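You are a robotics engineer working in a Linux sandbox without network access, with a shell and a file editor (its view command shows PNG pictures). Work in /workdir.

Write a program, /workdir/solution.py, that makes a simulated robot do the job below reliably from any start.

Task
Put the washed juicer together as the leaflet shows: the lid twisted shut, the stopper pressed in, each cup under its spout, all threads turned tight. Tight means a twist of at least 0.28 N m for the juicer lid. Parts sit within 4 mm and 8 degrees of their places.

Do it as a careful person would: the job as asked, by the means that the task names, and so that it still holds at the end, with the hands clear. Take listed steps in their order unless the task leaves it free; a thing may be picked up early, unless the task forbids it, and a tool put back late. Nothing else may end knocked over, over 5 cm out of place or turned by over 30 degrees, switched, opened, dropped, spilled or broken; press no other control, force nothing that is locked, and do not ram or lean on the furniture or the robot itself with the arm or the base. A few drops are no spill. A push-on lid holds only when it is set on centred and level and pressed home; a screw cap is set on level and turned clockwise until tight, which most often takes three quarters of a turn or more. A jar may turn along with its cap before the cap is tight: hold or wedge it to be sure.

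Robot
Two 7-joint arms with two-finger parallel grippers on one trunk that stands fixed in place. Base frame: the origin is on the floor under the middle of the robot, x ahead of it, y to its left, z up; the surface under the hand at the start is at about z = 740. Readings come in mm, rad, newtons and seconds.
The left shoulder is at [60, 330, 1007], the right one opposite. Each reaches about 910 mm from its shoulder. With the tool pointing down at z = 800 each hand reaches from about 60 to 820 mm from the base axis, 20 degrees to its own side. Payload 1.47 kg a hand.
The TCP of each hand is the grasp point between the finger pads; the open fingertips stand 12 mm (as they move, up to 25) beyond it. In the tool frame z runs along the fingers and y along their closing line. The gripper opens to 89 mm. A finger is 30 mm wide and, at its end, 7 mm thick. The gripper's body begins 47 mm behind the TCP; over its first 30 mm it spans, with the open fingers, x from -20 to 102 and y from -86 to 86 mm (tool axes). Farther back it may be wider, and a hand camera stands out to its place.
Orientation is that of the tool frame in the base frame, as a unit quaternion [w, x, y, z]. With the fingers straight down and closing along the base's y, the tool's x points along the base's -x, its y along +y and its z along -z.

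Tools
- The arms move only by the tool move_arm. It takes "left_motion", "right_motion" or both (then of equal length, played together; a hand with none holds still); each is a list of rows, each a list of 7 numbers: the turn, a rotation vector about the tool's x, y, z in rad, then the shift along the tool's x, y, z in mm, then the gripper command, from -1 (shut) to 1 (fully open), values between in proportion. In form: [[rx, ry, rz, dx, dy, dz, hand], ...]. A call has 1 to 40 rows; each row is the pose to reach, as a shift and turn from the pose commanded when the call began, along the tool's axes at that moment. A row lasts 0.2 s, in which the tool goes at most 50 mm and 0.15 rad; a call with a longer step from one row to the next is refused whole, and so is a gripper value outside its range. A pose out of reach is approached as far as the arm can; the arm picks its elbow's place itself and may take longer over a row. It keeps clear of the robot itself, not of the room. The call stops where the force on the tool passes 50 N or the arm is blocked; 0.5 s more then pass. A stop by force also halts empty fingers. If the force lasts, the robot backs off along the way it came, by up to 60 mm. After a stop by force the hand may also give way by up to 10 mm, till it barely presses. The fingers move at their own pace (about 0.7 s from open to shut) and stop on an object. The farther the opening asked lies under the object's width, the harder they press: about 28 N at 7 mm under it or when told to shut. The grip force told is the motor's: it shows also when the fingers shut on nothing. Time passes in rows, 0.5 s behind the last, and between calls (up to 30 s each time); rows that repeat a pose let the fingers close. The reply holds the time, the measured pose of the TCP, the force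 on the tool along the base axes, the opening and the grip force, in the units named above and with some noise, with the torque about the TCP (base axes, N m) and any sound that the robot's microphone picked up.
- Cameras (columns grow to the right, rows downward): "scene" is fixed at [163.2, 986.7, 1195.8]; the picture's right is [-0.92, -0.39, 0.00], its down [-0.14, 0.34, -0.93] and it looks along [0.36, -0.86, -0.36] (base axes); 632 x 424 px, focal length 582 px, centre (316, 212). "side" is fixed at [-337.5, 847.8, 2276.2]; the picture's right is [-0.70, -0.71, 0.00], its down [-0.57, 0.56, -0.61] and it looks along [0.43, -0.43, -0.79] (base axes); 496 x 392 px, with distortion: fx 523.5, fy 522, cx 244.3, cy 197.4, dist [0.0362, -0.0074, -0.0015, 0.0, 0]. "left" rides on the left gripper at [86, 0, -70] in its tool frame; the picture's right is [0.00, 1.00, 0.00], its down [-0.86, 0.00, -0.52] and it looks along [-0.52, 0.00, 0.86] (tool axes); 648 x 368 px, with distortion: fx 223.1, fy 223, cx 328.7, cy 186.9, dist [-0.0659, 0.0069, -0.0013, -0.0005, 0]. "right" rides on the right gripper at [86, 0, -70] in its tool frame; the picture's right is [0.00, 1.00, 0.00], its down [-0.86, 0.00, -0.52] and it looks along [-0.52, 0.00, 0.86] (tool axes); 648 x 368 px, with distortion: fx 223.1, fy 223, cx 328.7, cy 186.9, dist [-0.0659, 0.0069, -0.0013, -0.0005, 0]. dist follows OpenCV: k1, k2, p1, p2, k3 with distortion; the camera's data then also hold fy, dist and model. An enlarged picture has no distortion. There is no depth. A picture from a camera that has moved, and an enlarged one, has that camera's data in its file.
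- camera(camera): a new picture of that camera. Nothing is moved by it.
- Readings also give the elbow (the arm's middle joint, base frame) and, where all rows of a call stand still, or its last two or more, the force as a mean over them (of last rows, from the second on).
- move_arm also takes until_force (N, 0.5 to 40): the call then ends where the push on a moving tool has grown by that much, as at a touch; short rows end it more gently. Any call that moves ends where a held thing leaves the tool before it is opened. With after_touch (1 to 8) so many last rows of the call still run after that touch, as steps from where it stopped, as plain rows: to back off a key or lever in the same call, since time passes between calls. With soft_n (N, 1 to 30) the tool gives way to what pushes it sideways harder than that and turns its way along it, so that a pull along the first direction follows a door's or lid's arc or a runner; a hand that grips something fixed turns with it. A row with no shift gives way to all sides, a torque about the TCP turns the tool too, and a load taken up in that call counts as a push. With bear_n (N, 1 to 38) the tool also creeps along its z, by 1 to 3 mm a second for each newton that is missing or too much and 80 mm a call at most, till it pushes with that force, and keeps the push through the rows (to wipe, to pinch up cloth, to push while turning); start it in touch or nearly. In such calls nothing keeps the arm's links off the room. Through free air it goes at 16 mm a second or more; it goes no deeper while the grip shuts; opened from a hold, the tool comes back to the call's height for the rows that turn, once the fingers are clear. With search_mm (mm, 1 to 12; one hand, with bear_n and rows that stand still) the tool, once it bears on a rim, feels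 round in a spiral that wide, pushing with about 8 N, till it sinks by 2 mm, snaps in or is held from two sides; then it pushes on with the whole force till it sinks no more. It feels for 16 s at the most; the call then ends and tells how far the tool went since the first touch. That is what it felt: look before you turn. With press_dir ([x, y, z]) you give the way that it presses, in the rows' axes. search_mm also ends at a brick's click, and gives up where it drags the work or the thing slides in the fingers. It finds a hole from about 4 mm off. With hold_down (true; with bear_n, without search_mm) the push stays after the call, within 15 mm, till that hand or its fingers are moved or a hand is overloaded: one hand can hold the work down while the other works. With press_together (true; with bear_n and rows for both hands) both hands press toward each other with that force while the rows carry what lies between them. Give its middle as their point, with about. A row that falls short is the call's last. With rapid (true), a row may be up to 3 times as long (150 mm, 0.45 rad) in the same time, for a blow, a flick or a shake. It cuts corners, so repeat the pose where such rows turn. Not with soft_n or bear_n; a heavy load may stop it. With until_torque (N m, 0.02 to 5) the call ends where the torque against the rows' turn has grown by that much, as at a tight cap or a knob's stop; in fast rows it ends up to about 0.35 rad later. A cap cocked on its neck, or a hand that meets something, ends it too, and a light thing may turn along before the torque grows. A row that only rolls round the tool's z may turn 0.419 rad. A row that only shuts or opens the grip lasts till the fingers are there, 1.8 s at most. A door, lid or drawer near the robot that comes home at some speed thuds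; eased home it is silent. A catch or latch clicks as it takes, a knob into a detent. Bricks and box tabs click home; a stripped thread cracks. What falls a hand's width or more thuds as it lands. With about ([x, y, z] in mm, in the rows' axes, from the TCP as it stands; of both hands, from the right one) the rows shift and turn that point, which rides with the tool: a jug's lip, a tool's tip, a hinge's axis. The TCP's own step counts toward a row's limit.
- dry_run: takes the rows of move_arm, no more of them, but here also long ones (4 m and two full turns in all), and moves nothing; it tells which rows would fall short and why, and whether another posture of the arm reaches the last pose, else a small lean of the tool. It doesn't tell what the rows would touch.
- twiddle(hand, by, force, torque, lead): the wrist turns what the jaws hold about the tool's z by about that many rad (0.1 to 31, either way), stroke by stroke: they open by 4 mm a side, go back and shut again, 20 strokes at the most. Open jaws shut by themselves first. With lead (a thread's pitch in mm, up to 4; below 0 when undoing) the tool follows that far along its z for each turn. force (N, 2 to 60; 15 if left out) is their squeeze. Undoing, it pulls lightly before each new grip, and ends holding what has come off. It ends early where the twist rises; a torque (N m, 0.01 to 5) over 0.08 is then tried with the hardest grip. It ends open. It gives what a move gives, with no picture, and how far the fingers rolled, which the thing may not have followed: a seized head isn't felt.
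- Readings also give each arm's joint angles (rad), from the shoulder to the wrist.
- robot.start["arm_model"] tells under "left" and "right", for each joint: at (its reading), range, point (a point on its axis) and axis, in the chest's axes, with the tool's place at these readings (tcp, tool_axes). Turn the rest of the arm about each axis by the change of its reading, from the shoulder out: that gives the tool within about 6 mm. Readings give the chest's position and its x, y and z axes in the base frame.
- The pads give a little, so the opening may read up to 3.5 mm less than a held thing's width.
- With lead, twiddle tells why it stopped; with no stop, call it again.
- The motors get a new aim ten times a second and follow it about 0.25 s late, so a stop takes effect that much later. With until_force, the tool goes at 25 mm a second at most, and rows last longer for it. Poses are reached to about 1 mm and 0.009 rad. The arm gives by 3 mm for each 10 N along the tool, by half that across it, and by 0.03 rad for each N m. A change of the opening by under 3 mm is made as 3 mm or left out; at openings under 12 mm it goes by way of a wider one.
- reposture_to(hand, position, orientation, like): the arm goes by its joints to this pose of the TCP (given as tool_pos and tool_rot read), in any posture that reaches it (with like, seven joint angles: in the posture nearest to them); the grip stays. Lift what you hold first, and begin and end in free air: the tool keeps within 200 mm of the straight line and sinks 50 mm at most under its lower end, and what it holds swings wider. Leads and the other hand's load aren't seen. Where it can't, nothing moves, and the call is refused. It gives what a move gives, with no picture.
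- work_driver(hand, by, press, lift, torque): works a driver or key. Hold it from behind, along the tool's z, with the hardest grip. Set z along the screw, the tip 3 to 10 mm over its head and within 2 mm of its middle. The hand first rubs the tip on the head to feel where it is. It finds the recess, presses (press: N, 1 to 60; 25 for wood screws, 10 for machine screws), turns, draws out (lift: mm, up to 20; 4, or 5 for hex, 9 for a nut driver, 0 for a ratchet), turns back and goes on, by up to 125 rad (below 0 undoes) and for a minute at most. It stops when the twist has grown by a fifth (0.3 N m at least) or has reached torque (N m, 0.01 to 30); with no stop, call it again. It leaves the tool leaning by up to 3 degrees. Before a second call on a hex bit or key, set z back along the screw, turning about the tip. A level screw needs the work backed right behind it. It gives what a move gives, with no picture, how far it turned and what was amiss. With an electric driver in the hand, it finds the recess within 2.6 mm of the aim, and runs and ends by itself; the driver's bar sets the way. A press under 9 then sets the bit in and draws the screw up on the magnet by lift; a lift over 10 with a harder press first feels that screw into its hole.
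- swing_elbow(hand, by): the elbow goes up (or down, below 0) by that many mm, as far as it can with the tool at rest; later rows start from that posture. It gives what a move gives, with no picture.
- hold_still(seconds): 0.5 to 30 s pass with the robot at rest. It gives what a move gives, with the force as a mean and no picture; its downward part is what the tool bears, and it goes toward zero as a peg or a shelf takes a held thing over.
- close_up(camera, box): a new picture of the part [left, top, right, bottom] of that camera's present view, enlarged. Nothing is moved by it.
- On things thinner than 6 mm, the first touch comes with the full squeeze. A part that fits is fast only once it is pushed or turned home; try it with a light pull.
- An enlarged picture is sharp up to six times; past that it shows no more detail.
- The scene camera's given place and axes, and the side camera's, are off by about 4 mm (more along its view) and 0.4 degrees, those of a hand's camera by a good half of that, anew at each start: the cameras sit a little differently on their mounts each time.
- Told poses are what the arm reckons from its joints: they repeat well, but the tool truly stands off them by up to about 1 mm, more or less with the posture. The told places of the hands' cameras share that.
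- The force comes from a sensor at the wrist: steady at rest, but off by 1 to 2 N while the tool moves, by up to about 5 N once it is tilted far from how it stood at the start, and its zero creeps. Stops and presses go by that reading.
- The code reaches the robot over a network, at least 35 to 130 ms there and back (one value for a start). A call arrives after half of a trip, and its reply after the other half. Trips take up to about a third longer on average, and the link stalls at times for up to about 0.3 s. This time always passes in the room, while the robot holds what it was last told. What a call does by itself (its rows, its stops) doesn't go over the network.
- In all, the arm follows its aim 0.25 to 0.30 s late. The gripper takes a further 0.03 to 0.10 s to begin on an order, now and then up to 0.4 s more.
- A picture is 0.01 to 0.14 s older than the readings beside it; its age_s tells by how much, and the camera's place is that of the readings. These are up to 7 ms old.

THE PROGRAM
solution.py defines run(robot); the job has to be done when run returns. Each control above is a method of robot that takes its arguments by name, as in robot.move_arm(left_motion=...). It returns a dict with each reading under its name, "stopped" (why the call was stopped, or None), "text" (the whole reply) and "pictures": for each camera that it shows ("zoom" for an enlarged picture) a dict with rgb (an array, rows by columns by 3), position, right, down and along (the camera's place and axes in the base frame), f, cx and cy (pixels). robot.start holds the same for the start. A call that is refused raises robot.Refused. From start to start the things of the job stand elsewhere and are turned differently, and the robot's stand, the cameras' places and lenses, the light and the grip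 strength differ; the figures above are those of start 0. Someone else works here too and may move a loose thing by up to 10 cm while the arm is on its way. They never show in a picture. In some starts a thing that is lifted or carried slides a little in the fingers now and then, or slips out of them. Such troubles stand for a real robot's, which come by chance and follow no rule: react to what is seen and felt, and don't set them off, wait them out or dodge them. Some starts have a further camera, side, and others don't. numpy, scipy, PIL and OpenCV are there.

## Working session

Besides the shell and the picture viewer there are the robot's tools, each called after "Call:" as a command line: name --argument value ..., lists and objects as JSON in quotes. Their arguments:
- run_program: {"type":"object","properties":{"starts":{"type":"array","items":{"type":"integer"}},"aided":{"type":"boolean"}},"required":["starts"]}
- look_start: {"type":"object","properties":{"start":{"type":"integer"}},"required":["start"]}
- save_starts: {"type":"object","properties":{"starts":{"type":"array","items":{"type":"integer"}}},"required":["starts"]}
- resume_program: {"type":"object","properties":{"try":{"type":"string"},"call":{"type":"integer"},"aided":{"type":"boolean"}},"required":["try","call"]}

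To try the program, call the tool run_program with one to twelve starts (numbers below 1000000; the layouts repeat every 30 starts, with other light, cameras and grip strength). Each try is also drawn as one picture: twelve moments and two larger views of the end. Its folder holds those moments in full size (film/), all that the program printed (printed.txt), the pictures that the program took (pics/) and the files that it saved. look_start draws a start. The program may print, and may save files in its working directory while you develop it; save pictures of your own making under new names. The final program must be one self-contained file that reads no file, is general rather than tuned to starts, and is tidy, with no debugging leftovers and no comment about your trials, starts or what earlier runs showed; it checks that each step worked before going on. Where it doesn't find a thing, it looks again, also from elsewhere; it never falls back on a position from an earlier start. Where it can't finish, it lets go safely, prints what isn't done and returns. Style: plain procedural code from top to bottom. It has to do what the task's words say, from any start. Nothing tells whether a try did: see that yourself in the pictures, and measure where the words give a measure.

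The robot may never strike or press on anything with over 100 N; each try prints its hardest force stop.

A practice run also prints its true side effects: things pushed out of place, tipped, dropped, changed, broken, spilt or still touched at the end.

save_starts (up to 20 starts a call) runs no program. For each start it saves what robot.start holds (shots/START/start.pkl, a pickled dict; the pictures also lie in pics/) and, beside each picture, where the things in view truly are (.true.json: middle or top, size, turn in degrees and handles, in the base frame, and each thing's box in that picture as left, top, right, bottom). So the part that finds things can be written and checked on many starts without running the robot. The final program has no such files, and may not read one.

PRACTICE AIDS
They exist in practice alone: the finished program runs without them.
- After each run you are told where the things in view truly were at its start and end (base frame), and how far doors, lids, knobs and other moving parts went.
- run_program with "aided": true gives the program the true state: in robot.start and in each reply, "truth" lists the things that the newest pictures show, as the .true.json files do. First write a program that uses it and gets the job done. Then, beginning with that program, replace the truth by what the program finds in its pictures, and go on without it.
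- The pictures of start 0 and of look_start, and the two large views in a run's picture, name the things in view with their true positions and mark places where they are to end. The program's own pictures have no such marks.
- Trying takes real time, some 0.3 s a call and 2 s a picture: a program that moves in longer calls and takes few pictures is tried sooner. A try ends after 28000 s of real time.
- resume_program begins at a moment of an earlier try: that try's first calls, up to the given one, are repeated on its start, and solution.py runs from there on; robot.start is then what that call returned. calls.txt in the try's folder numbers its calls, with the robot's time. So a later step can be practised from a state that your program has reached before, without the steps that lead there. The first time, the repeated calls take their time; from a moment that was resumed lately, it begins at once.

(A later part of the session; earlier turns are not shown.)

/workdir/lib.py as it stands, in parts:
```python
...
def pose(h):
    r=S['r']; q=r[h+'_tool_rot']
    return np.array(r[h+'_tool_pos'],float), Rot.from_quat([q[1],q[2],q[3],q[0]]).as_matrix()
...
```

Call:
run_program --starts '[1,2,3,4,5,6,7,8,9,28]' --aided true

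```text
start 1: the program ran to its end; ended at 1187 s after 850 calls; force stops 0; side effects: none; picture: runs/019_start1/film.png
truly, at the start (base frame, mm): juicer motor middle [652.0, 21.0, 825.0], turned -93.0 degrees; black pulp cup middle [488.0, 233.0, 794.0], turned -90.0 degrees; white juice cup middle [486.0, -400.0, 794.0], turned -90.0 degrees; juicing bowl middle [700.0, 325.0, 777.0], turned -90.0 degrees; orange shaft seal middle [606.0, -205.0, 748.0], turned -90.0 degrees; white wiper cage middle [708.0, -232.0, 776.0], turned -90.0 degrees; juicer strainer middle [711.0, -380.0, 782.0], turned -90.0 degrees; brown auger middle [586.0, 255.0, 784.0], turned -90.0 degrees; black hopper middle [505.0, -230.0, 765.0], turned -90.0 degrees; red pusher middle [590.0, -400.0, 790.0], turned -90.0 degrees; orange pulp gate middle [563.0, -327.0, 762.0], turned -90.0 degrees; juicer lid middle [518.0, 388.0, 798.0], turned -90.0 degrees; orange juice stopper middle [596.0, -270.0, 757.0], turned -90.0 degrees; green tray middle [608.0, -305.0, 748.0], turned -90.0 degrees
truly, at the end (base frame, mm): juicer motor middle [652.0, 21.0, 825.0], turned -93.0 degrees; black pulp cup middle [657.0, 125.0, 800.0], turned -138.0 degrees; white juice cup middle [646.0, -83.0, 800.0], turned -22.0 degrees; juicing bowl middle [652.0, 20.0, 898.0], turned -95.0 degrees; orange shaft seal middle [652.0, 20.0, 881.0], turned -63.0 degrees; white wiper cage middle [652.0, 21.0, 909.0], turned -97.0 degrees; juicer strainer middle [652.0, 22.0, 915.0], turned -19.0 degrees; brown auger middle [651.0, 20.0, 927.0], turned -92.0 degrees; black hopper middle [652.0, 21.0, 1034.0], turned -49.0 degrees; red pusher middle [653.0, 21.0, 1024.0], turned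 -6.0 degrees; orange pulp gate middle [660.0, 119.0, 907.0], turned -94.0 degrees; juicer lid middle [652.0, 20.0, 975.0], turned 94.0 degrees; orange juice stopper middle [644.0, -78.0, 905.0], turned -64.0 degrees; tea towel middle [200.0, -675.0, 999.0], its own corners [[416.0, -669.0, 847.0], [-3.0, -663.0, 833.0], [-12.0, -682.0, 852.0], [395.0, -691.0, 835.0]], 6% lying open
auger: it was not recognised in the fingers
The juicer is put together.

start 2: the program ran to its end; ended at 909 s after 655 calls; force stops 0; side effects: none; picture: runs/019_start2/film.png
truly, at the start (base frame, mm): juicer motor middle [549.0, 118.0, 825.0], turned -88.0 degrees; black pulp cup middle [388.0, 333.0, 794.0], turned -90.0 degrees; white juice cup middle [386.0, -300.0, 794.0], turned -90.0 degrees; juicing bowl middle [600.0, 425.0, 777.0], turned -90.0 degrees; orange shaft seal middle [506.0, -105.0, 748.0], turned -90.0 degrees; white wiper cage middle [608.0, -132.0, 776.0], turned -90.0 degrees; juicer strainer middle [611.0, -280.0, 782.0], turned -90.0 degrees; brown auger middle [486.0, 355.0, 784.0], turned -90.0 degrees; black hopper middle [405.0, -130.0, 765.0], turned -90.0 degrees; red pusher middle [490.0, -300.0, 790.0], turned -90.0 degrees; orange pulp gate middle [463.0, -227.0, 762.0], turned -90.0 degrees; juicer lid middle [418.0, 488.0, 798.0], turned -90.0 degrees; orange juice stopper middle [496.0, -170.0, 757.0], turned -90.0 degrees; green tray middle [508.0, -205.0, 748.0], turned -90.0 degrees; blue tray middle [508.0, 425.0, 746.0], turned -90.0 degrees
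truly, at the end (base frame, mm): juicer motor middle [550.0, 119.0, 825.0], turned -88.0 degrees; black pulp cup middle [545.0, 222.0, 800.0], turned -148.0 degrees; white juice cup middle [553.0, 14.0, 800.0], turned -28.0 degrees; juicing bowl middle [549.0, 118.0, 898.0], turned -90.0 degrees; orange shaft seal middle [549.0, 118.0, 881.0], turned -44.0 degrees; white wiper cage middle [548.0, 118.0, 909.0], turned -89.0 degrees; juicer strainer middle [549.0, 119.0, 915.0], turned -14.0 degrees; brown auger middle [550.0, 119.0, 927.0], turned -93.0 degrees; black hopper middle [549.0, 118.0, 1034.0], turned -57.0 degrees; red pusher middle [549.0, 119.0, 1024.0], turned -88.0 degrees; orange pulp gate middle [549.0, 217.0, 907.0], turned -89.0 degrees; juicer lid middle [549.0, 118.0, 975.0], turned 41.0 degrees; orange juice stopper middle [550.0, 20.0, 905.0], turned -73.0 degrees; tea towel middle [100.0, -575.0, 999.0], its own corners [[316.0, -569.0, 847.0], [-103.0, -563.0, 833.0], [-112.0, -582.0, 852.0], [295.0, -591.0, 835.0]], 6% lying open
The juicer is put together.

start 3: the program ran to its end; ended at 917 s after 662 calls; force stops 0; side effects: none; picture: runs/019_start3/film.png
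truly, at the start (base frame, mm): juicer motor middle [544.0, 48.0, 825.0], turned -87.0 degrees; black pulp cup middle [397.0, 277.0, 794.0], turned -87.0 degrees; white juice cup middle [386.0, -350.0, 794.0], turned -90.0 degrees; juicing bowl middle [604.0, 380.0, 777.0], turned -87.0 degrees; orange shaft seal middle [506.0, -155.0, 748.0], turned -90.0 degrees; white wiper cage middle [608.0, -182.0, 776.0], turned -90.0 degrees; juicer strainer middle [611.0, -330.0, 782.0], turned -90.0 degrees; brown auger middle [494.0, 304.0, 784.0], turned -87.0 degrees; black hopper middle [405.0, -180.0, 765.0], turned -90.0 degrees; red pusher middle [490.0, -350.0, 790.0], turned -90.0 degrees; orange pulp gate middle [463.0, -277.0, 762.0], turned -90.0 degrees; juicer lid middle [419.0, 433.0, 798.0], turned -87.0 degrees; orange juice stopper middle [496.0, -220.0, 757.0], turned -90.0 degrees; green tray middle [508.0, -255.0, 748.0], turned -90.0 degrees; blue tray middle [512.0, 375.0, 746.0], turned -87.0 degrees
truly, at the end (base frame, mm): juicer motor middle [544.0, 48.0, 825.0], turned -87.0 degrees; black pulp cup middle [538.0, 152.0, 800.0], turned -129.0 degrees; white juice cup middle [549.0, -56.0, 800.0], turned -27.0 degrees; juicing bowl middle [545.0, 48.0, 898.0], turned -88.0 degrees; orange shaft seal middle [545.0, 48.0, 881.0], turned -54.0 degrees; white wiper cage middle [545.0, 48.0, 909.0], turned -86.0 degrees; juicer strainer middle [546.0, 49.0, 915.0], turned -43.0 degrees; brown auger middle [545.0, 49.0, 927.0], turned -88.0 degrees; black hopper middle [544.0, 48.0, 1034.0], turned -75.0 degrees; red pusher middle [544.0, 49.0, 1024.0], turned -72.0 degrees; orange pulp gate middle [542.0, 147.0, 907.0], turned -88.0 degrees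; juicer lid middle [545.0, 48.0, 975.0], turned 63.0 degrees; orange juice stopper middle [547.0, -50.0, 905.0], turned -73.0 degrees; tea towel middle [100.0, -625.0, 999.0], its own corners [[316.0, -619.0, 847.0], [-103.0, -613.0, 833.0], [-112.0, -632.0, 852.0], [295.0, -641.0, 835.0]], 6% lying open
cage: the cage is not where it was
The juicer is put together.

start 4: the program ran to its end; ended at 978 s after 686 calls; force stops 0; side effects: none; picture: runs/019_start4/film.png
truly, at the start (base frame, mm): juicer motor middle [592.0, 61.0, 825.0], turned -87.0 degrees; black pulp cup middle [421.0, 281.0, 794.0], turned -90.0 degrees; white juice cup middle [436.0, -350.0, 794.0], turned -90.0 degrees; juicing bowl middle [633.0, 373.0, 777.0], turned -90.0 degrees; orange shaft seal middle [556.0, -155.0, 748.0], turned -90.0 degrees; white wiper cage middle [658.0, -182.0, 776.0], turned -90.0 degrees; juicer strainer middle [661.0, -330.0, 782.0], turned -90.0 degrees; brown auger middle [519.0, 303.0, 784.0], turned -90.0 degrees; black hopper middle [455.0, -180.0, 765.0], turned -90.0 degrees; red pusher middle [540.0, -350.0, 790.0], turned -90.0 degrees; orange pulp gate middle [513.0, -277.0, 762.0], turned -90.0 degrees; juicer lid middle [451.0, 436.0, 798.0], turned -90.0 degrees; orange juice stopper middle [546.0, -220.0, 757.0], turned -90.0 degrees; green tray middle [558.0, -255.0, 748.0], turned -90.0 degrees; blue tray middle [541.0, 373.0, 746.0], turned -90.0 degrees
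truly, at the end (base frame, mm): juicer motor middle [592.0, 61.0, 825.0], turned -87.0 degrees; black pulp cup middle [586.0, 165.0, 800.0], turned -129.0 degrees; white juice cup middle [597.0, -43.0, 800.0], turned -27.0 degrees; juicing bowl middle [593.0, 60.0, 898.0], turned -87.0 degrees; orange shaft seal middle [593.0, 60.0, 881.0], turned -62.0 degrees; white wiper cage middle [593.0, 62.0, 909.0], turned -85.0 degrees; juicer strainer middle [592.0, 63.0, 915.0], turned -11.0 degrees; brown auger middle [592.0, 61.0, 927.0], turned -87.0 degrees; black hopper middle [593.0, 60.0, 1034.0], turned -88.0 degrees; red pusher middle [594.0, 59.0, 1024.0], turned -85.0 degrees; orange pulp gate middle [587.0, 159.0, 907.0], turned -86.0 degrees; juicer lid middle [593.0, 60.0, 975.0], turned 62.0 degrees; orange juice stopper middle [599.0, -37.0, 905.0], turned -69.0 degrees; tea towel middle [150.0, -625.0, 999.0], its own corners [[366.0, -619.0, 847.0], [-53.0, -613.0, 833.0], [-62.0, -632.0, 852.0], [345.0, -641.0, 835.0]], 6% lying open
The juicer is put together.

start 5: the program ran to its end; ended at 1232 s after 837 calls; force stops 0; side effects: none; picture: runs/019_start5/film.png
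truly, at the start (base frame, mm): juicer motor middle [651.0, 103.0, 825.0], turned -92.0 degrees; black pulp cup middle [489.0, 326.0, 794.0], turned -92.0 degrees; white juice cup middle [486.0, -300.0, 794.0], turned -90.0 degrees; juicing bowl middle [704.0, 410.0, 777.0], turned -92.0 degrees; orange shaft seal middle [606.0, -105.0, 748.0], turned -90.0 degrees; white wiper cage middle [708.0, -132.0, 776.0], turned -90.0 degrees; juicer strainer middle [711.0, -280.0, 782.0], turned -90.0 degrees; brown auger middle [588.0, 344.0, 784.0], turned -92.0 degrees; black hopper middle [505.0, -130.0, 765.0], turned -90.0 degrees; red pusher middle [590.0, -300.0, 790.0], turned -90.0 degrees; orange pulp gate middle [563.0, -227.0, 762.0], turned -90.0 degrees; juicer lid middle [525.0, 480.0, 798.0], turned -92.0 degrees; orange juice stopper middle [596.0, -170.0, 757.0], turned -90.0 degrees; green tray middle [608.0, -205.0, 748.0], turned -90.0 degrees
truly, at the end (base frame, mm): juicer motor middle [651.0, 102.0, 825.0], turned -92.0 degrees; black pulp cup middle [656.0, 206.0, 800.0], turned -153.0 degrees; white juice cup middle [648.0, -1.0, 800.0], turned -32.0 degrees; juicing bowl middle [652.0, 102.0, 898.0], turned -93.0 degrees; orange shaft seal middle [652.0, 102.0, 881.0], turned -107.0 degrees; white wiper cage middle [653.0, 101.0, 909.0], turned -94.0 degrees; juicer strainer middle [652.0, 100.0, 915.0], turned -78.0 degrees; brown auger middle [651.0, 102.0, 927.0], turned -92.0 degrees; black hopper middle [653.0, 103.0, 1034.0], turned -48.0 degrees; red pusher middle [653.0, 103.0, 1024.0], turned -18.0 degrees; orange pulp gate middle [657.0, 201.0, 907.0], turned -93.0 degrees; juicer lid middle [652.0, 102.0, 975.0], turned 67.0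 degrees; orange juice stopper middle [647.0, 4.0, 905.0], turned -76.0 degrees; tea towel middle [200.0, -575.0, 999.0], its own corners [[416.0, -569.0, 847.0], [-3.0, -563.0, 833.0], [-12.0, -582.0, 852.0], [395.0, -591.0, 835.0]], 6% lying open
cage: the cage is not where it was
strainer: it would not go in
auger: it was not recognised in the fingers
pusher: the juicer was not recognised
pusher: there is no room to grip it
pusher: there is no room to grip it
pusher: there is no room to grip it
pusher: there is no room to grip it
pusher: there is no room to grip it
Not done: pusher

start 6: the program ran to its end; ended at 1416 s after 987 calls; force stops 0; side effects: none; picture: runs/019_start6/film.png
truly, at the start (base frame, mm): juicer motor middle [646.0, 104.0, 825.0], turned -99.0 degrees; black pulp cup middle [475.0, 329.0, 794.0], turned -90.0 degrees; white juice cup middle [486.0, -300.0, 794.0], turned -90.0 degrees; juicing bowl middle [687.0, 421.0, 777.0], turned -90.0 degrees; orange shaft seal middle [606.0, -105.0, 748.0], turned -90.0 degrees; white wiper cage middle [708.0, -132.0, 776.0], turned -90.0 degrees; juicer strainer middle [711.0, -280.0, 782.0], turned -90.0 degrees; brown auger middle [573.0, 351.0, 784.0], turned -90.0 degrees; black hopper middle [505.0, -130.0, 765.0], turned -90.0 degrees; red pusher middle [590.0, -300.0, 790.0], turned -90.0 degrees; orange pulp gate middle [563.0, -227.0, 762.0], turned -90.0 degrees; juicer lid middle [505.0, 484.0, 798.0], turned -90.0 degrees; orange juice stopper middle [596.0, -170.0, 757.0], turned -90.0 degrees; green tray middle [608.0, -205.0, 748.0], turned -90.0 degrees
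truly, at the end (base frame, mm): juicer motor middle [646.0, 104.0, 825.0], turned -99.0 degrees; black pulp cup middle [663.0, 207.0, 800.0], turned -158.0 degrees; white juice cup middle [631.0, 2.0, 800.0], turned -38.0 degrees; juicing bowl middle [646.0, 104.0, 898.0], turned -100.0 degrees; orange shaft seal middle [646.0, 104.0, 881.0], turned -121.0 degrees; white wiper cage middle [645.0, 104.0, 909.0], turned -98.0 degrees; juicer strainer middle [644.0, 104.0, 915.0], turned -18.0 degrees; brown auger middle [646.0, 105.0, 927.0], turned -98.0 degrees; black hopper middle [647.0, 104.0, 1034.0], turned -40.0 degrees; red pusher middle [648.0, 104.0, 1024.0], turned -9.0 degrees; orange pulp gate middle [664.0, 202.0, 907.0], turned -100.0 degrees; juicer lid middle [646.0, 104.0, 975.0], turned 61.0 degrees; orange juice stopper middle [628.0, 7.0, 905.0], turned -66.0 degrees; tea towel middle [200.0, -575.0, 999.0], its own corners [[416.0, -569.0, 847.0], [-3.0, -563.0, 833.0], [-12.0, -582.0, 852.0], [395.0, -591.0, 835.0]], 6% lying open
black cup: it slipped out of the fingers
strainer: the strainer is not where it was
strainer: it would not go in
auger: it was not recognised in the fingers
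auger: it was not recognised in the fingers
auger: it was not recognised in the fingers
auger: it was not recognised in the fingers
auger: it was not recognised in the fingers
The juicer is put together.

start 7: the program ran to its end; ended at 1108 s after 760 calls; force stops 0; side effects: none; picture: runs/019_start7/film.png
truly, at the start (base frame, mm): juicer motor middle [646.0, 14.0, 825.0], turned -85.0 degrees; black pulp cup middle [492.0, 231.0, 794.0], turned -91.0 degrees; white juice cup middle [486.0, -400.0, 794.0], turned -90.0 degrees; juicing bowl middle [705.0, 320.0, 777.0], turned -91.0 degrees; orange shaft seal middle [606.0, -205.0, 748.0], turned -90.0 degrees; white wiper cage middle [708.0, -232.0, 776.0], turned -90.0 degrees; juicer strainer middle [711.0, -380.0, 782.0], turned -90.0 degrees; brown auger middle [590.0, 252.0, 784.0], turned -91.0 degrees; black hopper middle [505.0, -230.0, 765.0], turned -90.0 degrees; red pusher middle [590.0, -400.0, 790.0], turned -90.0 degrees; orange pulp gate middle [563.0, -327.0, 762.0], turned -90.0 degrees; juicer lid middle [524.0, 386.0, 798.0], turned -91.0 degrees; orange juice stopper middle [596.0, -270.0, 757.0], turned -90.0 degrees; blue tray middle [613.0, 322.0, 746.0], turned -91.0 degrees; green tray middle [608.0, -305.0, 748.0], turned -90.0 degrees
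truly, at the end (base frame, mm): juicer motor middle [646.0, 14.0, 825.0], turned -85.0 degrees; black pulp cup middle [637.0, 118.0, 800.0], turned -131.0 degrees; white juice cup middle [656.0, -91.0, 800.0], turned -15.0 degrees; juicing bowl middle [647.0, 13.0, 898.0], turned -85.0 degrees; orange shaft seal middle [647.0, 13.0, 881.0], turned -58.0 degrees; white wiper cage middle [647.0, 14.0, 909.0], turned -86.0 degrees; juicer strainer middle [648.0, 13.0, 915.0], turned -103.0 degrees; brown auger middle [647.0, 14.0, 927.0], turned -85.0 degrees; black hopper middle [647.0, 14.0, 1034.0], turned -86.0 degrees; red pusher middle [646.0, 13.0, 1024.0], turned 20.0 degrees; orange pulp gate middle [638.0, 112.0, 907.0], turned -84.0 degrees; juicer lid middle [647.0, 13.0, 975.0], turned 107.0 degrees; orange juice stopper middle [656.0, -84.0, 905.0], turned -69.0 degrees; tea towel middle [200.0, -675.0, 999.0], its own corners [[416.0, -669.0, 847.0], [-3.0, -663.0, 833.0], [-12.0, -682.0, 852.0], [395.0, -691.0, 835.0]], 6% lying open
strainer: the strainer is not where it was
The juicer is put together.

start 8: the program ran to its end; ended at 856 s after 650 calls; force stops 0; side effects: none; picture: runs/019_start8/film.png
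truly, at the start (base frame, mm): juicer motor middle [539.0, 115.0, 825.0], turned -85.0 degrees; black pulp cup middle [392.0, 336.0, 794.0], turned -91.0 degrees; white juice cup middle [386.0, -300.0, 794.0], turned -90.0 degrees; juicing bowl middle [606.0, 423.0, 777.0], turned -91.0 degrees; orange shaft seal middle [506.0, -105.0, 748.0], turned -90.0 degrees; white wiper cage middle [608.0, -132.0, 776.0], turned -90.0 degrees; juicer strainer middle [611.0, -280.0, 782.0], turned -90.0 degrees; brown auger middle [490.0, 356.0, 784.0], turned -91.0 degrees; black hopper middle [405.0, -130.0, 765.0], turned -90.0 degrees; red pusher middle [490.0, -300.0, 790.0], turned -90.0 degrees; orange pulp gate middle [463.0, -227.0, 762.0], turned -90.0 degrees; juicer lid middle [425.0, 490.0, 798.0], turned -91.0 degrees; orange juice stopper middle [496.0, -170.0, 757.0], turned -90.0 degrees; green tray middle [508.0, -205.0, 748.0], turned -90.0 degrees
truly, at the end (base frame, mm): juicer motor middle [539.0, 115.0, 825.0], turned -85.0 degrees; black pulp cup middle [529.0, 218.0, 800.0], turned -146.0 degrees; white juice cup middle [548.0, 12.0, 800.0], turned -24.0 degrees; juicing bowl middle [539.0, 115.0, 898.0], turned -83.0 degrees; orange shaft seal middle [539.0, 115.0, 881.0], turned -174.0 degrees; white wiper cage middle [539.0, 114.0, 909.0], turned -84.0 degrees; juicer strainer middle [603.0, -261.0, 786.0], turned -101.0 degrees; brown auger middle [490.0, 356.0, 784.0], turned -91.0 degrees; black hopper middle [405.0, -130.0, 765.0], turned -90.0 degrees; red pusher middle [490.0, -300.0, 790.0], turned -90.0 degrees; orange pulp gate middle [527.0, 213.0, 907.0], turned -84.0 degrees; juicer lid middle [425.0, 490.0, 798.0], turned -91.0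 degrees; orange juice stopper middle [551.0, 18.0, 905.0], turned -66.0 degrees; tea towel middle [100.0, -575.0, 999.0], its own corners [[316.0, -569.0, 847.0], [-103.0, -563.0, 833.0], [-112.0, -582.0, 852.0], [295.0, -591.0, 835.0]], 6% lying open
seal: the seal is not where it was
strainer: it slipped out of the fingers
strainer: the strainer was not found
strainer: the strainer was not found
strainer: the strainer was not found
strainer: the strainer was not found
strainer: the strainer was not found
Not done: strainer, auger, lid, hopper, pusher

start 9: the program ran to its end; ended at 905 s after 659 calls; force stops 0; side effects: none; picture: runs/019_start9/film.png
truly, at the start (base frame, mm): juicer motor middle [546.0, 21.0, 825.0], turned -92.0 degrees; black pulp cup middle [388.0, 233.0, 794.0], turned -90.0 degrees; white juice cup middle [386.0, -400.0, 794.0], turned -90.0 degrees; juicing bowl middle [600.0, 325.0, 777.0], turned -90.0 degrees; orange shaft seal middle [506.0, -205.0, 748.0], turned -90.0 degrees; white wiper cage middle [608.0, -232.0, 776.0], turned -90.0 degrees; juicer strainer middle [611.0, -380.0, 782.0], turned -90.0 degrees; brown auger middle [486.0, 255.0, 784.0], turned -90.0 degrees; black hopper middle [405.0, -230.0, 765.0], turned -90.0 degrees; red pusher middle [490.0, -400.0, 790.0], turned -90.0 degrees; orange pulp gate middle [463.0, -327.0, 762.0], turned -90.0 degrees; juicer lid middle [418.0, 388.0, 798.0], turned -90.0 degrees; orange juice stopper middle [496.0, -270.0, 757.0], turned -90.0 degrees; green tray middle [508.0, -305.0, 748.0], turned -90.0 degrees; blue tray middle [508.0, 325.0, 746.0], turned -90.0 degrees; juicer leaflet middle [804.0, 290.0, 873.0], turned -94.0 degrees
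truly, at the end (base frame, mm): juicer motor middle [546.0, 22.0, 825.0], turned -92.0 degrees; black pulp cup middle [550.0, 126.0, 800.0], turned -138.0 degrees; white juice cup middle [543.0, -83.0, 800.0], turned -17.0 degrees; juicing bowl middle [547.0, 21.0, 898.0], turned -92.0 degrees; orange shaft seal middle [546.0, 22.0, 881.0], turned -57.0 degrees; white wiper cage middle [548.0, 22.0, 909.0], turned -91.0 degrees; juicer strainer middle [548.0, 22.0, 915.0], turned -46.0 degrees; brown auger middle [547.0, 21.0, 927.0], turned -92.0 degrees; black hopper middle [547.0, 22.0, 1034.0], turned -75.0 degrees; red pusher middle [547.0, 23.0, 1024.0], turned -16.0 degrees; orange pulp gate middle [550.0, 121.0, 907.0], turned -92.0 degrees; juicer lid middle [547.0, 21.0, 975.0], turned 52.0 degrees; orange juice stopper middle [543.0, -77.0, 905.0], turned -76.0 degrees; tea towel middle [100.0, -675.0, 999.0], its own corners [[316.0, -669.0, 847.0], [-103.0, -663.0, 833.0], [-112.0, -682.0, 852.0], [295.0, -691.0, 835.0]], 6% lying open
The juicer is put together.

start 28: the program ran to its end; ended at 960 s after 698 calls; force stops 0; side effects: none; picture: runs/019_start28/film.png
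truly, at the start (base frame, mm): juicer motor middle [641.0, 169.0, 825.0], turned -84.0 degrees; black pulp cup middle [488.0, 383.0, 794.0], turned -90.0 degrees; white juice cup middle [486.0, -250.0, 794.0], turned -90.0 degrees; juicing bowl middle [700.0, 475.0, 777.0], turned -90.0 degrees; orange shaft seal middle [606.0, -55.0, 748.0], turned -90.0 degrees; white wiper cage middle [708.0, -82.0, 776.0], turned -90.0 degrees; juicer strainer middle [711.0, -230.0, 782.0], turned -90.0 degrees; brown auger middle [586.0, 405.0, 784.0], turned -90.0 degrees; black hopper middle [505.0, -80.0, 765.0], turned -90.0 degrees; red pusher middle [590.0, -250.0, 790.0], turned -90.0 degrees; orange pulp gate middle [563.0, -177.0, 762.0], turned -90.0 degrees; juicer lid middle [518.0, 538.0, 798.0], turned -90.0 degrees; orange juice stopper middle [596.0, -120.0, 757.0], turned -90.0 degrees; green tray middle [608.0, -155.0, 748.0], turned -90.0 degrees
truly, at the end (base frame, mm): juicer motor middle [641.0, 169.0, 825.0], turned -84.0 degrees; black pulp cup middle [631.0, 274.0, 800.0], turned -144.0 degrees; white juice cup middle [650.0, 66.0, 800.0], turned 6.0 degrees; juicing bowl middle [641.0, 168.0, 898.0], turned -86.0 degrees; orange shaft seal middle [642.0, 168.0, 881.0], turned -76.0 degrees; white wiper cage middle [641.0, 168.0, 909.0], turned -83.0 degrees; juicer strainer middle [641.0, 168.0, 915.0], turned -11.0 degrees; brown auger middle [642.0, 169.0, 927.0], turned -84.0 degrees; black hopper middle [641.0, 169.0, 1034.0], turned -128.0 degrees; red pusher middle [641.0, 170.0, 1024.0], turned -100.0 degrees; orange pulp gate middle [634.0, 267.0, 907.0], turned -86.0 degrees; juicer lid middle [641.0, 168.0, 975.0], turned 59.0 degrees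; orange juice stopper middle [649.0, 71.0, 905.0], turned -42.0 degrees; tea towel middle [200.0, -525.0, 999.0], its own corners [[416.0, -519.0, 847.0], [-3.0, -513.0, 833.0], [-12.0, -532.0, 852.0], [395.0, -541.0, 835.0]], 6% lying open
The juicer is put together.
```

```bash
cd /workdir; cat > ev.sh <<'E'
for d in /workdir/runs/$1_start*; do echo "== $(basename $d)"; grep -h "MOVED\|TILTED\|SETBACK\|left the\|leant\|blocked\|out of reach\|thud\|crack\|^\[[0-9]*\] end" $d/dev.txt | sed -e "s/\['black cup.*\] table/table/" -e 's/; the commanded pose.*//' | cut -c1-${2:-220}; done
E
sh ev.sh 019 | awk '{k=$2 $3 $4 $5; if(k!=p) print; p=k}'
```

```text
== 019_start1
[91] MOVED black cup [ 0.  0. 33.] to [488. 233. 777.] tilt 0 last seen at call 90 during black cup follow<move<take
[129] MOVED white cup [-1.  1. 32.] to [ 486. -400.  776.] tilt 0 last seen at call 128 during white cup follow<move<take
[169] MOVED bowl [ 0.  2. 92.] to [699. 328. 836.] tilt 0 last seen at call 168 during bowl follow<move<take
[207] MOVED seal [ 0. -1. 33.] to [ 606. -206.  777.] tilt 0 last seen at call 206 during seal follow<move<take
[251] MOVED stopper [ 0.  0. 32.] to [ 596. -270.  776.] tilt 1 last seen at call 250 during stopper follow<move<take
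[315] MOVED gate [ 0.  0. 31.] to [ 564. -327.  775.] tilt 1 last seen at call 314 during gate follow<move<take
[372] MOVED cage [ 0.  1. 32.] to [ 709. -233.  776.] tilt 0 last seen at call 371 during cage follow<move<take
[408] MOVED strainer [ 0.  0. 33.] to [ 711. -380.  777.] tilt 0 last seen at call 407 during strainer follow<move<take
[446] MOVED auger [-1.  1. 33.] to [585. 256. 777.] tilt 0 last seen at call 445 during auger follow<move<take
[458] SETBACK auger it was not recognised in the fingers
[482] MOVED auger [ 0.  0. 33.] to [585. 256. 777.] tilt 0 last seen at call 481 during auger follow<move<take
[520] MOVED lid [ 0.  1. 31.] to [518. 389. 775.] tilt 0 last seen at call 519 during lid follow<move<take
[615] MOVED gate [-6.  1.  0.] to [655. 120. 889.] tilt 0 last seen at call 614 during lid follow<screw_down<fit_part
[615] MOVED stopper [6. 1. 0.] to [650. -77. 892.] tilt 0 last seen at call 614 during lid follow<screw_down<fit_part
[780] MOVED hopper [-1.  1. 28.] to [ 504. -229.  772.] tilt 2 last seen at call 779 during hopper follow<move<take
[821] MOVED pusher [ 0.  0. 33.] to [ 590. -400.  777.] tilt 1 last seen at call 820 during pusher follow<move<take
[850] end table 740.1181953072637 elbow {'left': (488.1, 56), 'right': (418.9, 26)}
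== 019_start2
[70] MOVED black cup [-1.  1. 33.] to [387. 333. 777.] tilt 0 last seen at call 69 during black cup follow<move<take
[105] MOVED white cup [ 0.  0. 33.] to [ 386. -300.  777.] tilt 0 last seen at call 104 during white cup follow<move<take
[144] MOVED bowl [-1.  0. 90.] to [599. 426. 834.] tilt 1 last seen at call 143 during bowl follow<move<take
[189] MOVED seal [ 0. -1. 33.] to [ 506. -105.  777.] tilt 3 last seen at call 188 during seal follow<move<take
[234] MOVED stopper [-1.  0. 33.] to [ 495. -170.  777.] tilt 0 last seen at call 233 during stopper follow<move<take
[294] MOVED gate [ 0.  0. 33.] to [ 463. -226.  777.] tilt 2 last seen at call 293 during gate follow<move<take
[360] MOVED cage [ 0.  0. 32.] to [ 607. -131.  776.] tilt 0 last seen at call 359 during cage follow<move<take
[398] MOVED strainer [-1.  0. 33.] to [ 610. -279.  777.] tilt 0 last seen at call 397 during strainer follow<move<take
[440] MOVED auger [-1.  0. 33.] to [485. 355. 777.] tilt 1 last seen at call 439 during auger follow<move<take
[478] MOVED lid [-1.  0. 32.] to [417. 488. 776.] tilt 0 last seen at call 477 during lid follow<move<take
[583] MOVED hopper [ 0. -1. 29.] to [ 405. -129.  773.] tilt 2 last seen at call 582 during hopper follow<move<take
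[625] MOVED pusher [ 0.  0. 33.] to [ 490. -300.  777.] tilt 0 last seen at call 624 during pusher follow<move<take
[655] end table 739.9418762752698 elbow {'left': (386.0, 35), 'right': (379.0, 425)}
== 019_start28
[73] MOVED black cup [ 0.  1. 32.] to [488. 384. 776.] tilt 0 last seen at call 72 during black cup follow<move<take
[123] MOVED white cup [ 0.  0. 32.] to [ 486. -249.  776.] tilt 0 last seen at call 122 during white cup follow<move<take
[165] MOVED bowl [ 0.  0. 89.] to [700. 475. 833.] tilt 0 last seen at call 164 during bowl follow<move<take
[199] MOVED seal [ 0.  0. 33.] to [607. -54. 777.] tilt 0 last seen at call 198 during seal follow<move<take
[248] MOVED stopper [ 0.  0. 34.] to [ 596. -120.  778.] tilt 0 last seen at call 247 during stopper follow<move<take
[316] MOVED gate [ 0.  1. 32.] to [ 563. -177.  776.] tilt 2 last seen at call 315 during gate follow<move<take
[372] MOVED cage [-1. -1. 32.] to [707. -82. 776.] tilt 1 last seen at call 371 during cage follow<move<take
[407] MOVED strainer [ 0.  0. 35.] to [ 711. -231.  778.] tilt 2 last seen at call 406 during strainer follow<move<take
[455] MOVED auger [-1.  1. 32.] to [585. 406. 776.] tilt 0 last seen at call 454 during auger follow<move<take
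[490] MOVED lid [ 1.  0. 31.] to [518. 539. 775.] tilt 0 last seen at call 489 during lid follow<move<take
[624] MOVED hopper [-1. -1. 29.] to [505. -82. 773.] tilt 2 last seen at call 623 during hopper follow<move<take
[667] MOVED pusher [ 0.  0. 33.] to [ 590. -250.  777.] tilt 0 last seen at call 666 during pusher follow<move<take
[698] end table 740.3988740881305 elbow {'left': (405.7, 34), 'right': (406.1, 59)}
== 019_start3
[71] MOVED black cup [ 0.  0. 34.] to [397. 277. 778.] tilt 0 last seen at call 70 during black cup follow<move<take
[106] MOVED white cup [ 0.  0. 31.] to [ 386. -350.  775.] tilt 0 last seen at call 105 during white cup follow<move<take
[146] MOVED bowl [-1.  0. 92.] to [604. 381. 836.] tilt 1 last seen at call 145 during bowl follow<move<take
[184] MOVED seal [ 0.  1. 32.] to [ 506. -154.  776.] tilt 0 last seen at call 183 during seal follow<move<take
[230] MOVED stopper [ 0.  0. 33.] to [ 496. -220.  777.] tilt 0 last seen at call 229 during stopper follow<move<take
[286] MOVED gate [ 0.  0. 33.] to [ 463. -277.  777.] tilt 0 last seen at call 285 during gate follow<move<take
[340] MOVED cage [-53.   3.   0.] to [ 555. -179.  744.] tilt 0 last seen at call 339 during cage follow<travel<take
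[342] SETBACK cage the cage is not where it was
[374] MOVED cage [ 0.  0. 32.] to [ 555. -179.  776.] tilt 0 last seen at call 373 during cage follow<move<take
[408] MOVED strainer [ 0.  0. 33.] to [ 611. -330.  777.] tilt 0 last seen at call 407 during strainer follow<move<take
[442] MOVED auger [ 0.  0. 34.] to [494. 304. 778.] tilt 0 last seen at call 441 during auger follow<move<take
[487] MOVED lid [ 1.  0. 33.] to [420. 433. 777.] tilt 0 last seen at call 486 during lid follow<move<take
[591] MOVED hopper [ 0.  1. 28.] to [ 405. -179.  772.] tilt 2 last seen at call 590 during hopper follow<move<take
[631] MOVED pusher [ 0.  0. 33.] to [ 490. -350.  777.] tilt 0 last seen at call 630 during pusher follow<move<take
[662] end table 739.6716174330877 elbow {'left': (424.1, 347), 'right': (357.9, 660)}
== 019_start4
[74] MOVED black cup [ 0.  0. 33.] to [421. 281. 777.] tilt 0 last seen at call 73 during black cup follow<move<take
[110] MOVED white cup [ 0.  0. 32.] to [ 436. -349.  776.] tilt 0 last seen at call 109 during white cup follow<move<take
[149] MOVED bowl [ 0. -1. 90.] to [634. 371. 834.] tilt 1 last seen at call 148 during bowl follow<move<take
[183] MOVED seal [-1.  0. 32.] to [ 555. -155.  776.] tilt 0 last seen at call 182 during seal follow<move<take
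[230] MOVED stopper [-1.  0. 32.] to [ 545. -220.  776.] tilt 1 last seen at call 229 during stopper follow<move<take
[292] MOVED gate [ 0.  0. 32.] to [ 513. -277.  776.] tilt 1 last seen at call 291 during gate follow<move<take
[348] MOVED cage [ 0.  0. 32.] to [ 656. -181.  776.] tilt 0 last seen at call 347 during cage follow<move<take
[384] MOVED strainer [ 0.  0. 32.] to [ 661. -329.  776.] tilt 0 last seen at call 383 during strainer follow<move<take
[423] MOVED auger [ 0.  0. 33.] to [519. 303. 777.] tilt 0 last seen at call 422 during auger follow<move<take
[460] MOVED lid [ 0.  0. 32.] to [451. 436. 776.] tilt 0 last seen at call 459 during lid follow<move<take
[575] MOVED hopper [ 0. -1. 28.] to [ 455. -181.  772.] tilt 2 last seen at call 574 during hopper follow<move<take
[591] MOVED gate [-7.  1.  1.] to [584. 160. 890.] tilt 0 last seen at call 590 during hopper bear<insert<fit_part
[591] MOVED stopper [6. 1. 0.] to [600. -37. 892.] tilt 0 last seen at call 590 during hopper bear<insert<fit_part
[615] MOVED gate [-4.  1.  0.] to [583. 160. 889.] tilt 0 last seen at call 614 during hopper bear<insert<fit_part
[648] MOVED pusher [-1.  0. 32.] to [ 539. -350.  776.] tilt 1 last seen at call 647 during pusher follow<move<take
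[686] end table 740.550537396684 elbow {'left': (435.0, 47), 'right': (424.1, 683)}
== 019_start5
[73] MOVED black cup [ 0.  0. 33.] to [489. 326. 777.] tilt 0 last seen at call 72 during black cup follow<move<take
[110] MOVED white cup [ 0.  0. 32.] to [ 486. -300.  776.] tilt 0 last seen at call 109 during white cup follow<move<take
[150] MOVED bowl [ 1.  0. 92.] to [705. 411. 836.] tilt 0 last seen at call 149 during bowl follow<move<take
[186] MOVED seal [ 0.  0. 33.] to [ 606. -105.  777.] tilt 0 last seen at call 185 during seal follow<move<take
[234] MOVED stopper [-1. -1. 32.] to [ 595. -171.  776.] tilt 1 last seen at call 233 during stopper follow<move<take
[298] MOVED gate [ 0.  0. 32.] to [ 563. -227.  776.] tilt 1 last seen at call 297 during gate follow<move<take
[347] MOVED cage [-29. -12.   0.] to [ 679. -144.  744.] tilt 0 last seen at call 346 during cage follow<travel<take
[348] MOVED cage [-16.  -5.   0.] to [ 663. -149.  744.] tilt 0 last seen at call 347 during cage take<fit_part<fit_part
[348] SETBACK cage the cage is not where it was
[349] MOVED cage [-4. -2.  0.] to [ 659. -151.  744.] tilt 0 last seen at call 348 during cage set_grip<clear_hands<do_part
[380] MOVED cage [-1.  0. 31.] to [ 659. -149.  775.] tilt 1 last seen at call 379 during cage follow<move<take
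[418] MOVED strainer [ 0.  1. 33.] to [ 711. -280.  777.] tilt 1 last seen at call 417 during strainer follow<move<take
[491] SETBACK strainer it would not go in
[518] MOVED strainer [ 0.  1. 34.] to [ 712. -279.  778.] tilt 1 last seen at call 517 during strainer follow<move<take
[567] MOVED auger [-1.  0. 33.] to [587. 344. 777.] tilt 0 last seen at call 566 during auger follow<move<take
[572] SETBACK auger it was not recognised in the fingers
[596] MOVED auger [-1.  0. 33.] to [586. 345. 777.] tilt 0 last seen at call 595 during auger follow<move<take
[640] MOVED lid [-1.  0. 32.] to [524. 479. 776.] tilt 0 last seen at call 639 during lid follow<move<take
[756] MOVED hopper [-1.  1. 28.] to [ 504. -129.  772.] tilt 2 last seen at call 755 during hopper follow<move<take
[798] MOVED pusher [ 0.  1. 33.] to [ 590. -299.  777.] tilt 1 last seen at call 797 during pusher follow<move<take
[812] move<insert<fit_part right {} foot 1038.4 F [ 0.9  1.4 -0.7] Tz -0.07 op 26.0 right hand out of reach, approached as far as the arm can: row 1 (row 1: the arm is stretched; short by 5.0 mm and 0.0 rad)
[821] SETBACK pusher the juicer was not recognised
[827] SETBACK pusher there is no room to grip it
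[837] end table 739.6123689557785 elbow {'left': (409.0, 34), 'right': (360.0, 825)}
== 019_start6
[73] MOVED black cup [ 0.  1. 33.] to [474. 329. 777.] tilt 0 last seen at call 72 during black cup follow<move<take
[74] follow<travel<insert left {} foot 821.9 F [ 0.1 -0.3  0.2] Tz 0.00 op 49.5 stopped in row 2 (left hand): the held thing left the tool
[74] SETBACK black cup it slipped out of the fingers
[103] MOVED black cup [ 0.  0. 34.] to [473. 317. 778.] tilt 0 last seen at call 102 during black cup follow<move<take
[139] MOVED white cup [ 0.  1. 31.] to [ 486. -300.  775.] tilt 0 last seen at call 138 during white cup follow<move<take
[177] MOVED bowl [ 0.  0. 91.] to [687. 422. 835.] tilt 0 last seen at call 176 during bowl follow<move<take
[214] MOVED seal [ 0.  0. 33.] to [ 606. -105.  777.] tilt 1 last seen at call 213 during seal follow<move<take
[263] MOVED stopper [ 0.  0. 33.] to [ 596. -169.  777.] tilt 2 last seen at call 262 during stopper follow<move<take
[328] MOVED gate [ 0.  0. 33.] to [ 563. -227.  777.] tilt 1 last seen at call 327 during gate follow<move<take
[394] MOVED cage [-1.  0. 31.] to [ 708. -132.  775.] tilt 1 last seen at call 393 during cage follow<move<take
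[423] MOVED strainer [-32.  55.   0.] to [ 679. -225.  744.] tilt 0 last seen at call 422 during strainer follow<travel<take
[424] SETBACK strainer the strainer is not where it was
[455] MOVED strainer [-1.  0. 33.] to [ 678. -225.  777.] tilt 1 last seen at call 454 during strainer follow<move<take
[525] SETBACK strainer it would not go in
[550] MOVED strainer [-1.  1. 33.] to [ 684. -223.  776.] tilt 1 last seen at call 549 during strainer follow<move<take
[588] MOVED auger [ 0. -1. 33.] to [573. 350. 777.] tilt 0 last seen at call 587 during auger follow<move<take
[600] SETBACK auger it was not recognised in the fingers
[624] MOVED auger [-1. -1. 32.] to [572. 352. 776.] tilt 0 last seen at call 623 during auger follow<move<take
[628] SETBACK auger it was not recognised in the fingers
[653] MOVED auger [ 1.  0. 33.] to [575. 352. 777.] tilt 0 last seen at call 652 during auger follow<move<take
[663] SETBACK auger it was not recognised in the fingers
[688] MOVED auger [ 0.  0. 33.] to [574. 353. 777.] tilt 0 last seen at call 687 during auger follow<move<take
[699] SETBACK auger it was not recognised in the fingers
[725] MOVED auger [ 0.  0. 34.] to [575. 352. 778.] tilt 0 last seen at call 724 during auger follow<move<take
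[736] SETBACK auger it was not recognised in the fingers
[760] MOVED auger [ 0.  0. 33.] to [576. 350. 777.] tilt 0 last seen at call 759 during auger follow<move<take
[805] MOVED lid [-1.  0. 32.] to [504. 483. 776.] tilt 0 last seen at call 804 during lid follow<move<take
[916] MOVED hopper [ 0.  0. 28.] to [ 505. -129.  772.] tilt 2 last seen at call 915 during hopper follow<move<take
[957] MOVED pusher [ 0.  0. 32.] to [ 590. -300.  776.] tilt 0 last seen at call 956 during pusher follow<move<take
[987] end table 739.5205564301463 elbow {'left': (407.9, 34), 'right': (385.9, 573)}
== 019_start7
[90] MOVED black cup [ 0. -1. 33.] to [492. 230. 777.] tilt 0 last seen at call 89 during black cup follow<move<take
[126] MOVED white cup [ 0. -1. 33.] to [ 486. -400.  777.] tilt 0 last seen at call 125 during white cup follow<move<take
[168] MOVED bowl [ 0.  0. 93.] to [705. 322. 837.] tilt 0 last seen at call 167 during bowl follow<move<take
[206] MOVED seal [ 0.  1. 33.] to [ 606. -203.  777.] tilt 0 last seen at call 205 during seal follow<move<take
[252] MOVED stopper [ 0.  1. 32.] to [ 596. -269.  776.] tilt 0 last seen at call 251 during stopper follow<move<take
[317] MOVED gate [ 0.  0. 33.] to [ 564. -327.  777.] tilt 1 last seen at call 316 during gate follow<move<take
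[372] MOVED cage [ 0.  0. 33.] to [ 708. -232.  777.] tilt 0 last seen at call 371 during cage follow<move<take
[403] MOVED strainer [-16.  71.   0.] to [ 695. -309.  744.] tilt 0 last seen at call 402 during strainer follow<travel<take
[405] SETBACK strainer the strainer is not where it was
[436] MOVED strainer [ 0.  0. 33.] to [ 695. -310.  777.] tilt 0 last seen at call 435 during strainer follow<move<take
[476] MOVED auger [ 0.  0. 33.] to [590. 252. 777.] tilt 0 last seen at call 475 during auger follow<move<take
[523] MOVED lid [ 0.  0. 31.] to [523. 386. 775.] tilt 0 last seen at call 522 during lid follow<move<take
[654] MOVED hopper [-1.  0. 29.] to [ 504. -232.  773.] tilt 2 last seen at call 653 during hopper follow<move<take
[720] MOVED pusher [ 0.  0. 33.] to [ 590. -400.  777.] tilt 0 last seen at call 719 during pusher follow<move<take
[739] MOVED stopper [5. 1. 0.] to [656. -84. 892.] tilt 0 last seen at call 738 during pusher bear<insert<fit_part
[760] end table 740.1219576286386 elbow {'left': (484.1, 52), 'right': (435.0, 759)}
== 019_start8
[72] MOVED black cup [-1.  0. 33.] to [391. 336. 777.] tilt 0 last seen at call 71 during black cup follow<move<take
[105] MOVED white cup [ 0.  0. 33.] to [ 386. -300.  777.] tilt 0 last seen at call 104 during white cup follow<move<take
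[144] MOVED bowl [ 1. -1. 89.] to [607. 421. 833.] tilt 1 last seen at call 143 during bowl follow<move<take
[174] MOVED seal [ -7. -12.   0.] to [ 499. -117.  744.] tilt 0 last seen at call 173 during seal follow<travel<take
[175] MOVED seal [-2. -4.  0.] to [ 497. -121.  744.] tilt 0 last seen at call 174 during seal take<fit_part<fit_part
[175] SETBACK seal the seal is not where it was
[176] MOVED seal [ -5. -10.   0.] to [ 492. -131.  744.] tilt 0 last seen at call 175 during seal set_grip<clear_hands<do_part
[211] MOVED seal [ 0.  0. 53.] to [ 492. -131.  797.] tilt 1 last seen at call 210 during seal follow<move<take
[257] MOVED stopper [ 0. -1. 33.] to [ 496. -171.  777.] tilt 1 last seen at call 256 during stopper follow<move<take
[320] MOVED gate [ 0.  1. 31.] to [ 463. -226.  775.] tilt 1 last seen at call 319 during gate follow<move<take
[372] MOVED cage [ 0.  0. 33.] to [ 608. -131.  777.] tilt 0 last seen at call 371 during cage follow<move<take
[408] MOVED strainer [-1. -1. 33.] to [ 610. -280.  777.] tilt 0 last seen at call 407 during strainer follow<move<take
[409] TILTED {'name': 'juicer strainer', 'centre': [603.0, -261.0, 786.0], 'size': [96.0, 96.0, 76.0], 'yaw': -101.0, 'tilt': 69, 'foot_top_z': [722.0, 850.0]}
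[409] follow<travel<insert right {} foot 903.7 F [-0.7  1.1 -1.3] Tz 0.01 op 0.0 stopped in row 4 (right hand): the held thing left the tool
[409] SETBACK strainer it slipped out of the fingers
[650] end table 740.1668109796636 elbow {'left': (446.0, 619), 'right': (440.0, 580)}
== 019_start9
[70] MOVED black cup [ 0.  0. 33.] to [388. 233. 777.] tilt 0 last seen at call 69 during black cup follow<move<take
[105] MOVED white cup [ 0.  0. 33.] to [ 386. -400.  777.] tilt 0 last seen at call 104 during white cup follow<move<take
[143] MOVED bowl [ 0. -1. 93.] to [600. 325. 837.] tilt 0 last seen at call 142 during bowl follow<move<take
[179] MOVED seal [-1.  0. 33.] to [ 505. -205.  777.] tilt 0 last seen at call 178 during seal follow<move<take
[225] MOVED stopper [-1.  0. 33.] to [ 495. -270.  777.] tilt 0 last seen at call 224 during stopper follow<move<take
[290] MOVED gate [ 0.  0. 32.] to [ 463. -327.  776.] tilt 0 last seen at call 289 during gate follow<move<take
[348] MOVED cage [ 0.  0. 33.] to [ 608. -231.  777.] tilt 0 last seen at call 347 during cage follow<move<take
[384] MOVED strainer [-1.  0. 33.] to [ 610. -379.  777.] tilt 0 last seen at call 383 during strainer follow<move<take
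[420] MOVED auger [ 0.  0. 33.] to [486. 255. 777.] tilt 0 last seen at call 419 during auger follow<move<take
[461] MOVED lid [ 0.  0. 31.] to [418. 388. 775.] tilt 0 last seen at call 460 during lid follow<move<take
[580] MOVED hopper [ 0.  0. 30.] to [ 405. -229.  774.] tilt 1 last seen at call 579 during hopper follow<move<take
[629] MOVED pusher [ 0.  0. 32.] to [ 490. -400.  776.] tilt 1 last seen at call 628 during pusher follow<move<take
[659] end table 740.1528377791639 elbow {'left': (424.2, 57), 'right': (355.0, 567)}
```

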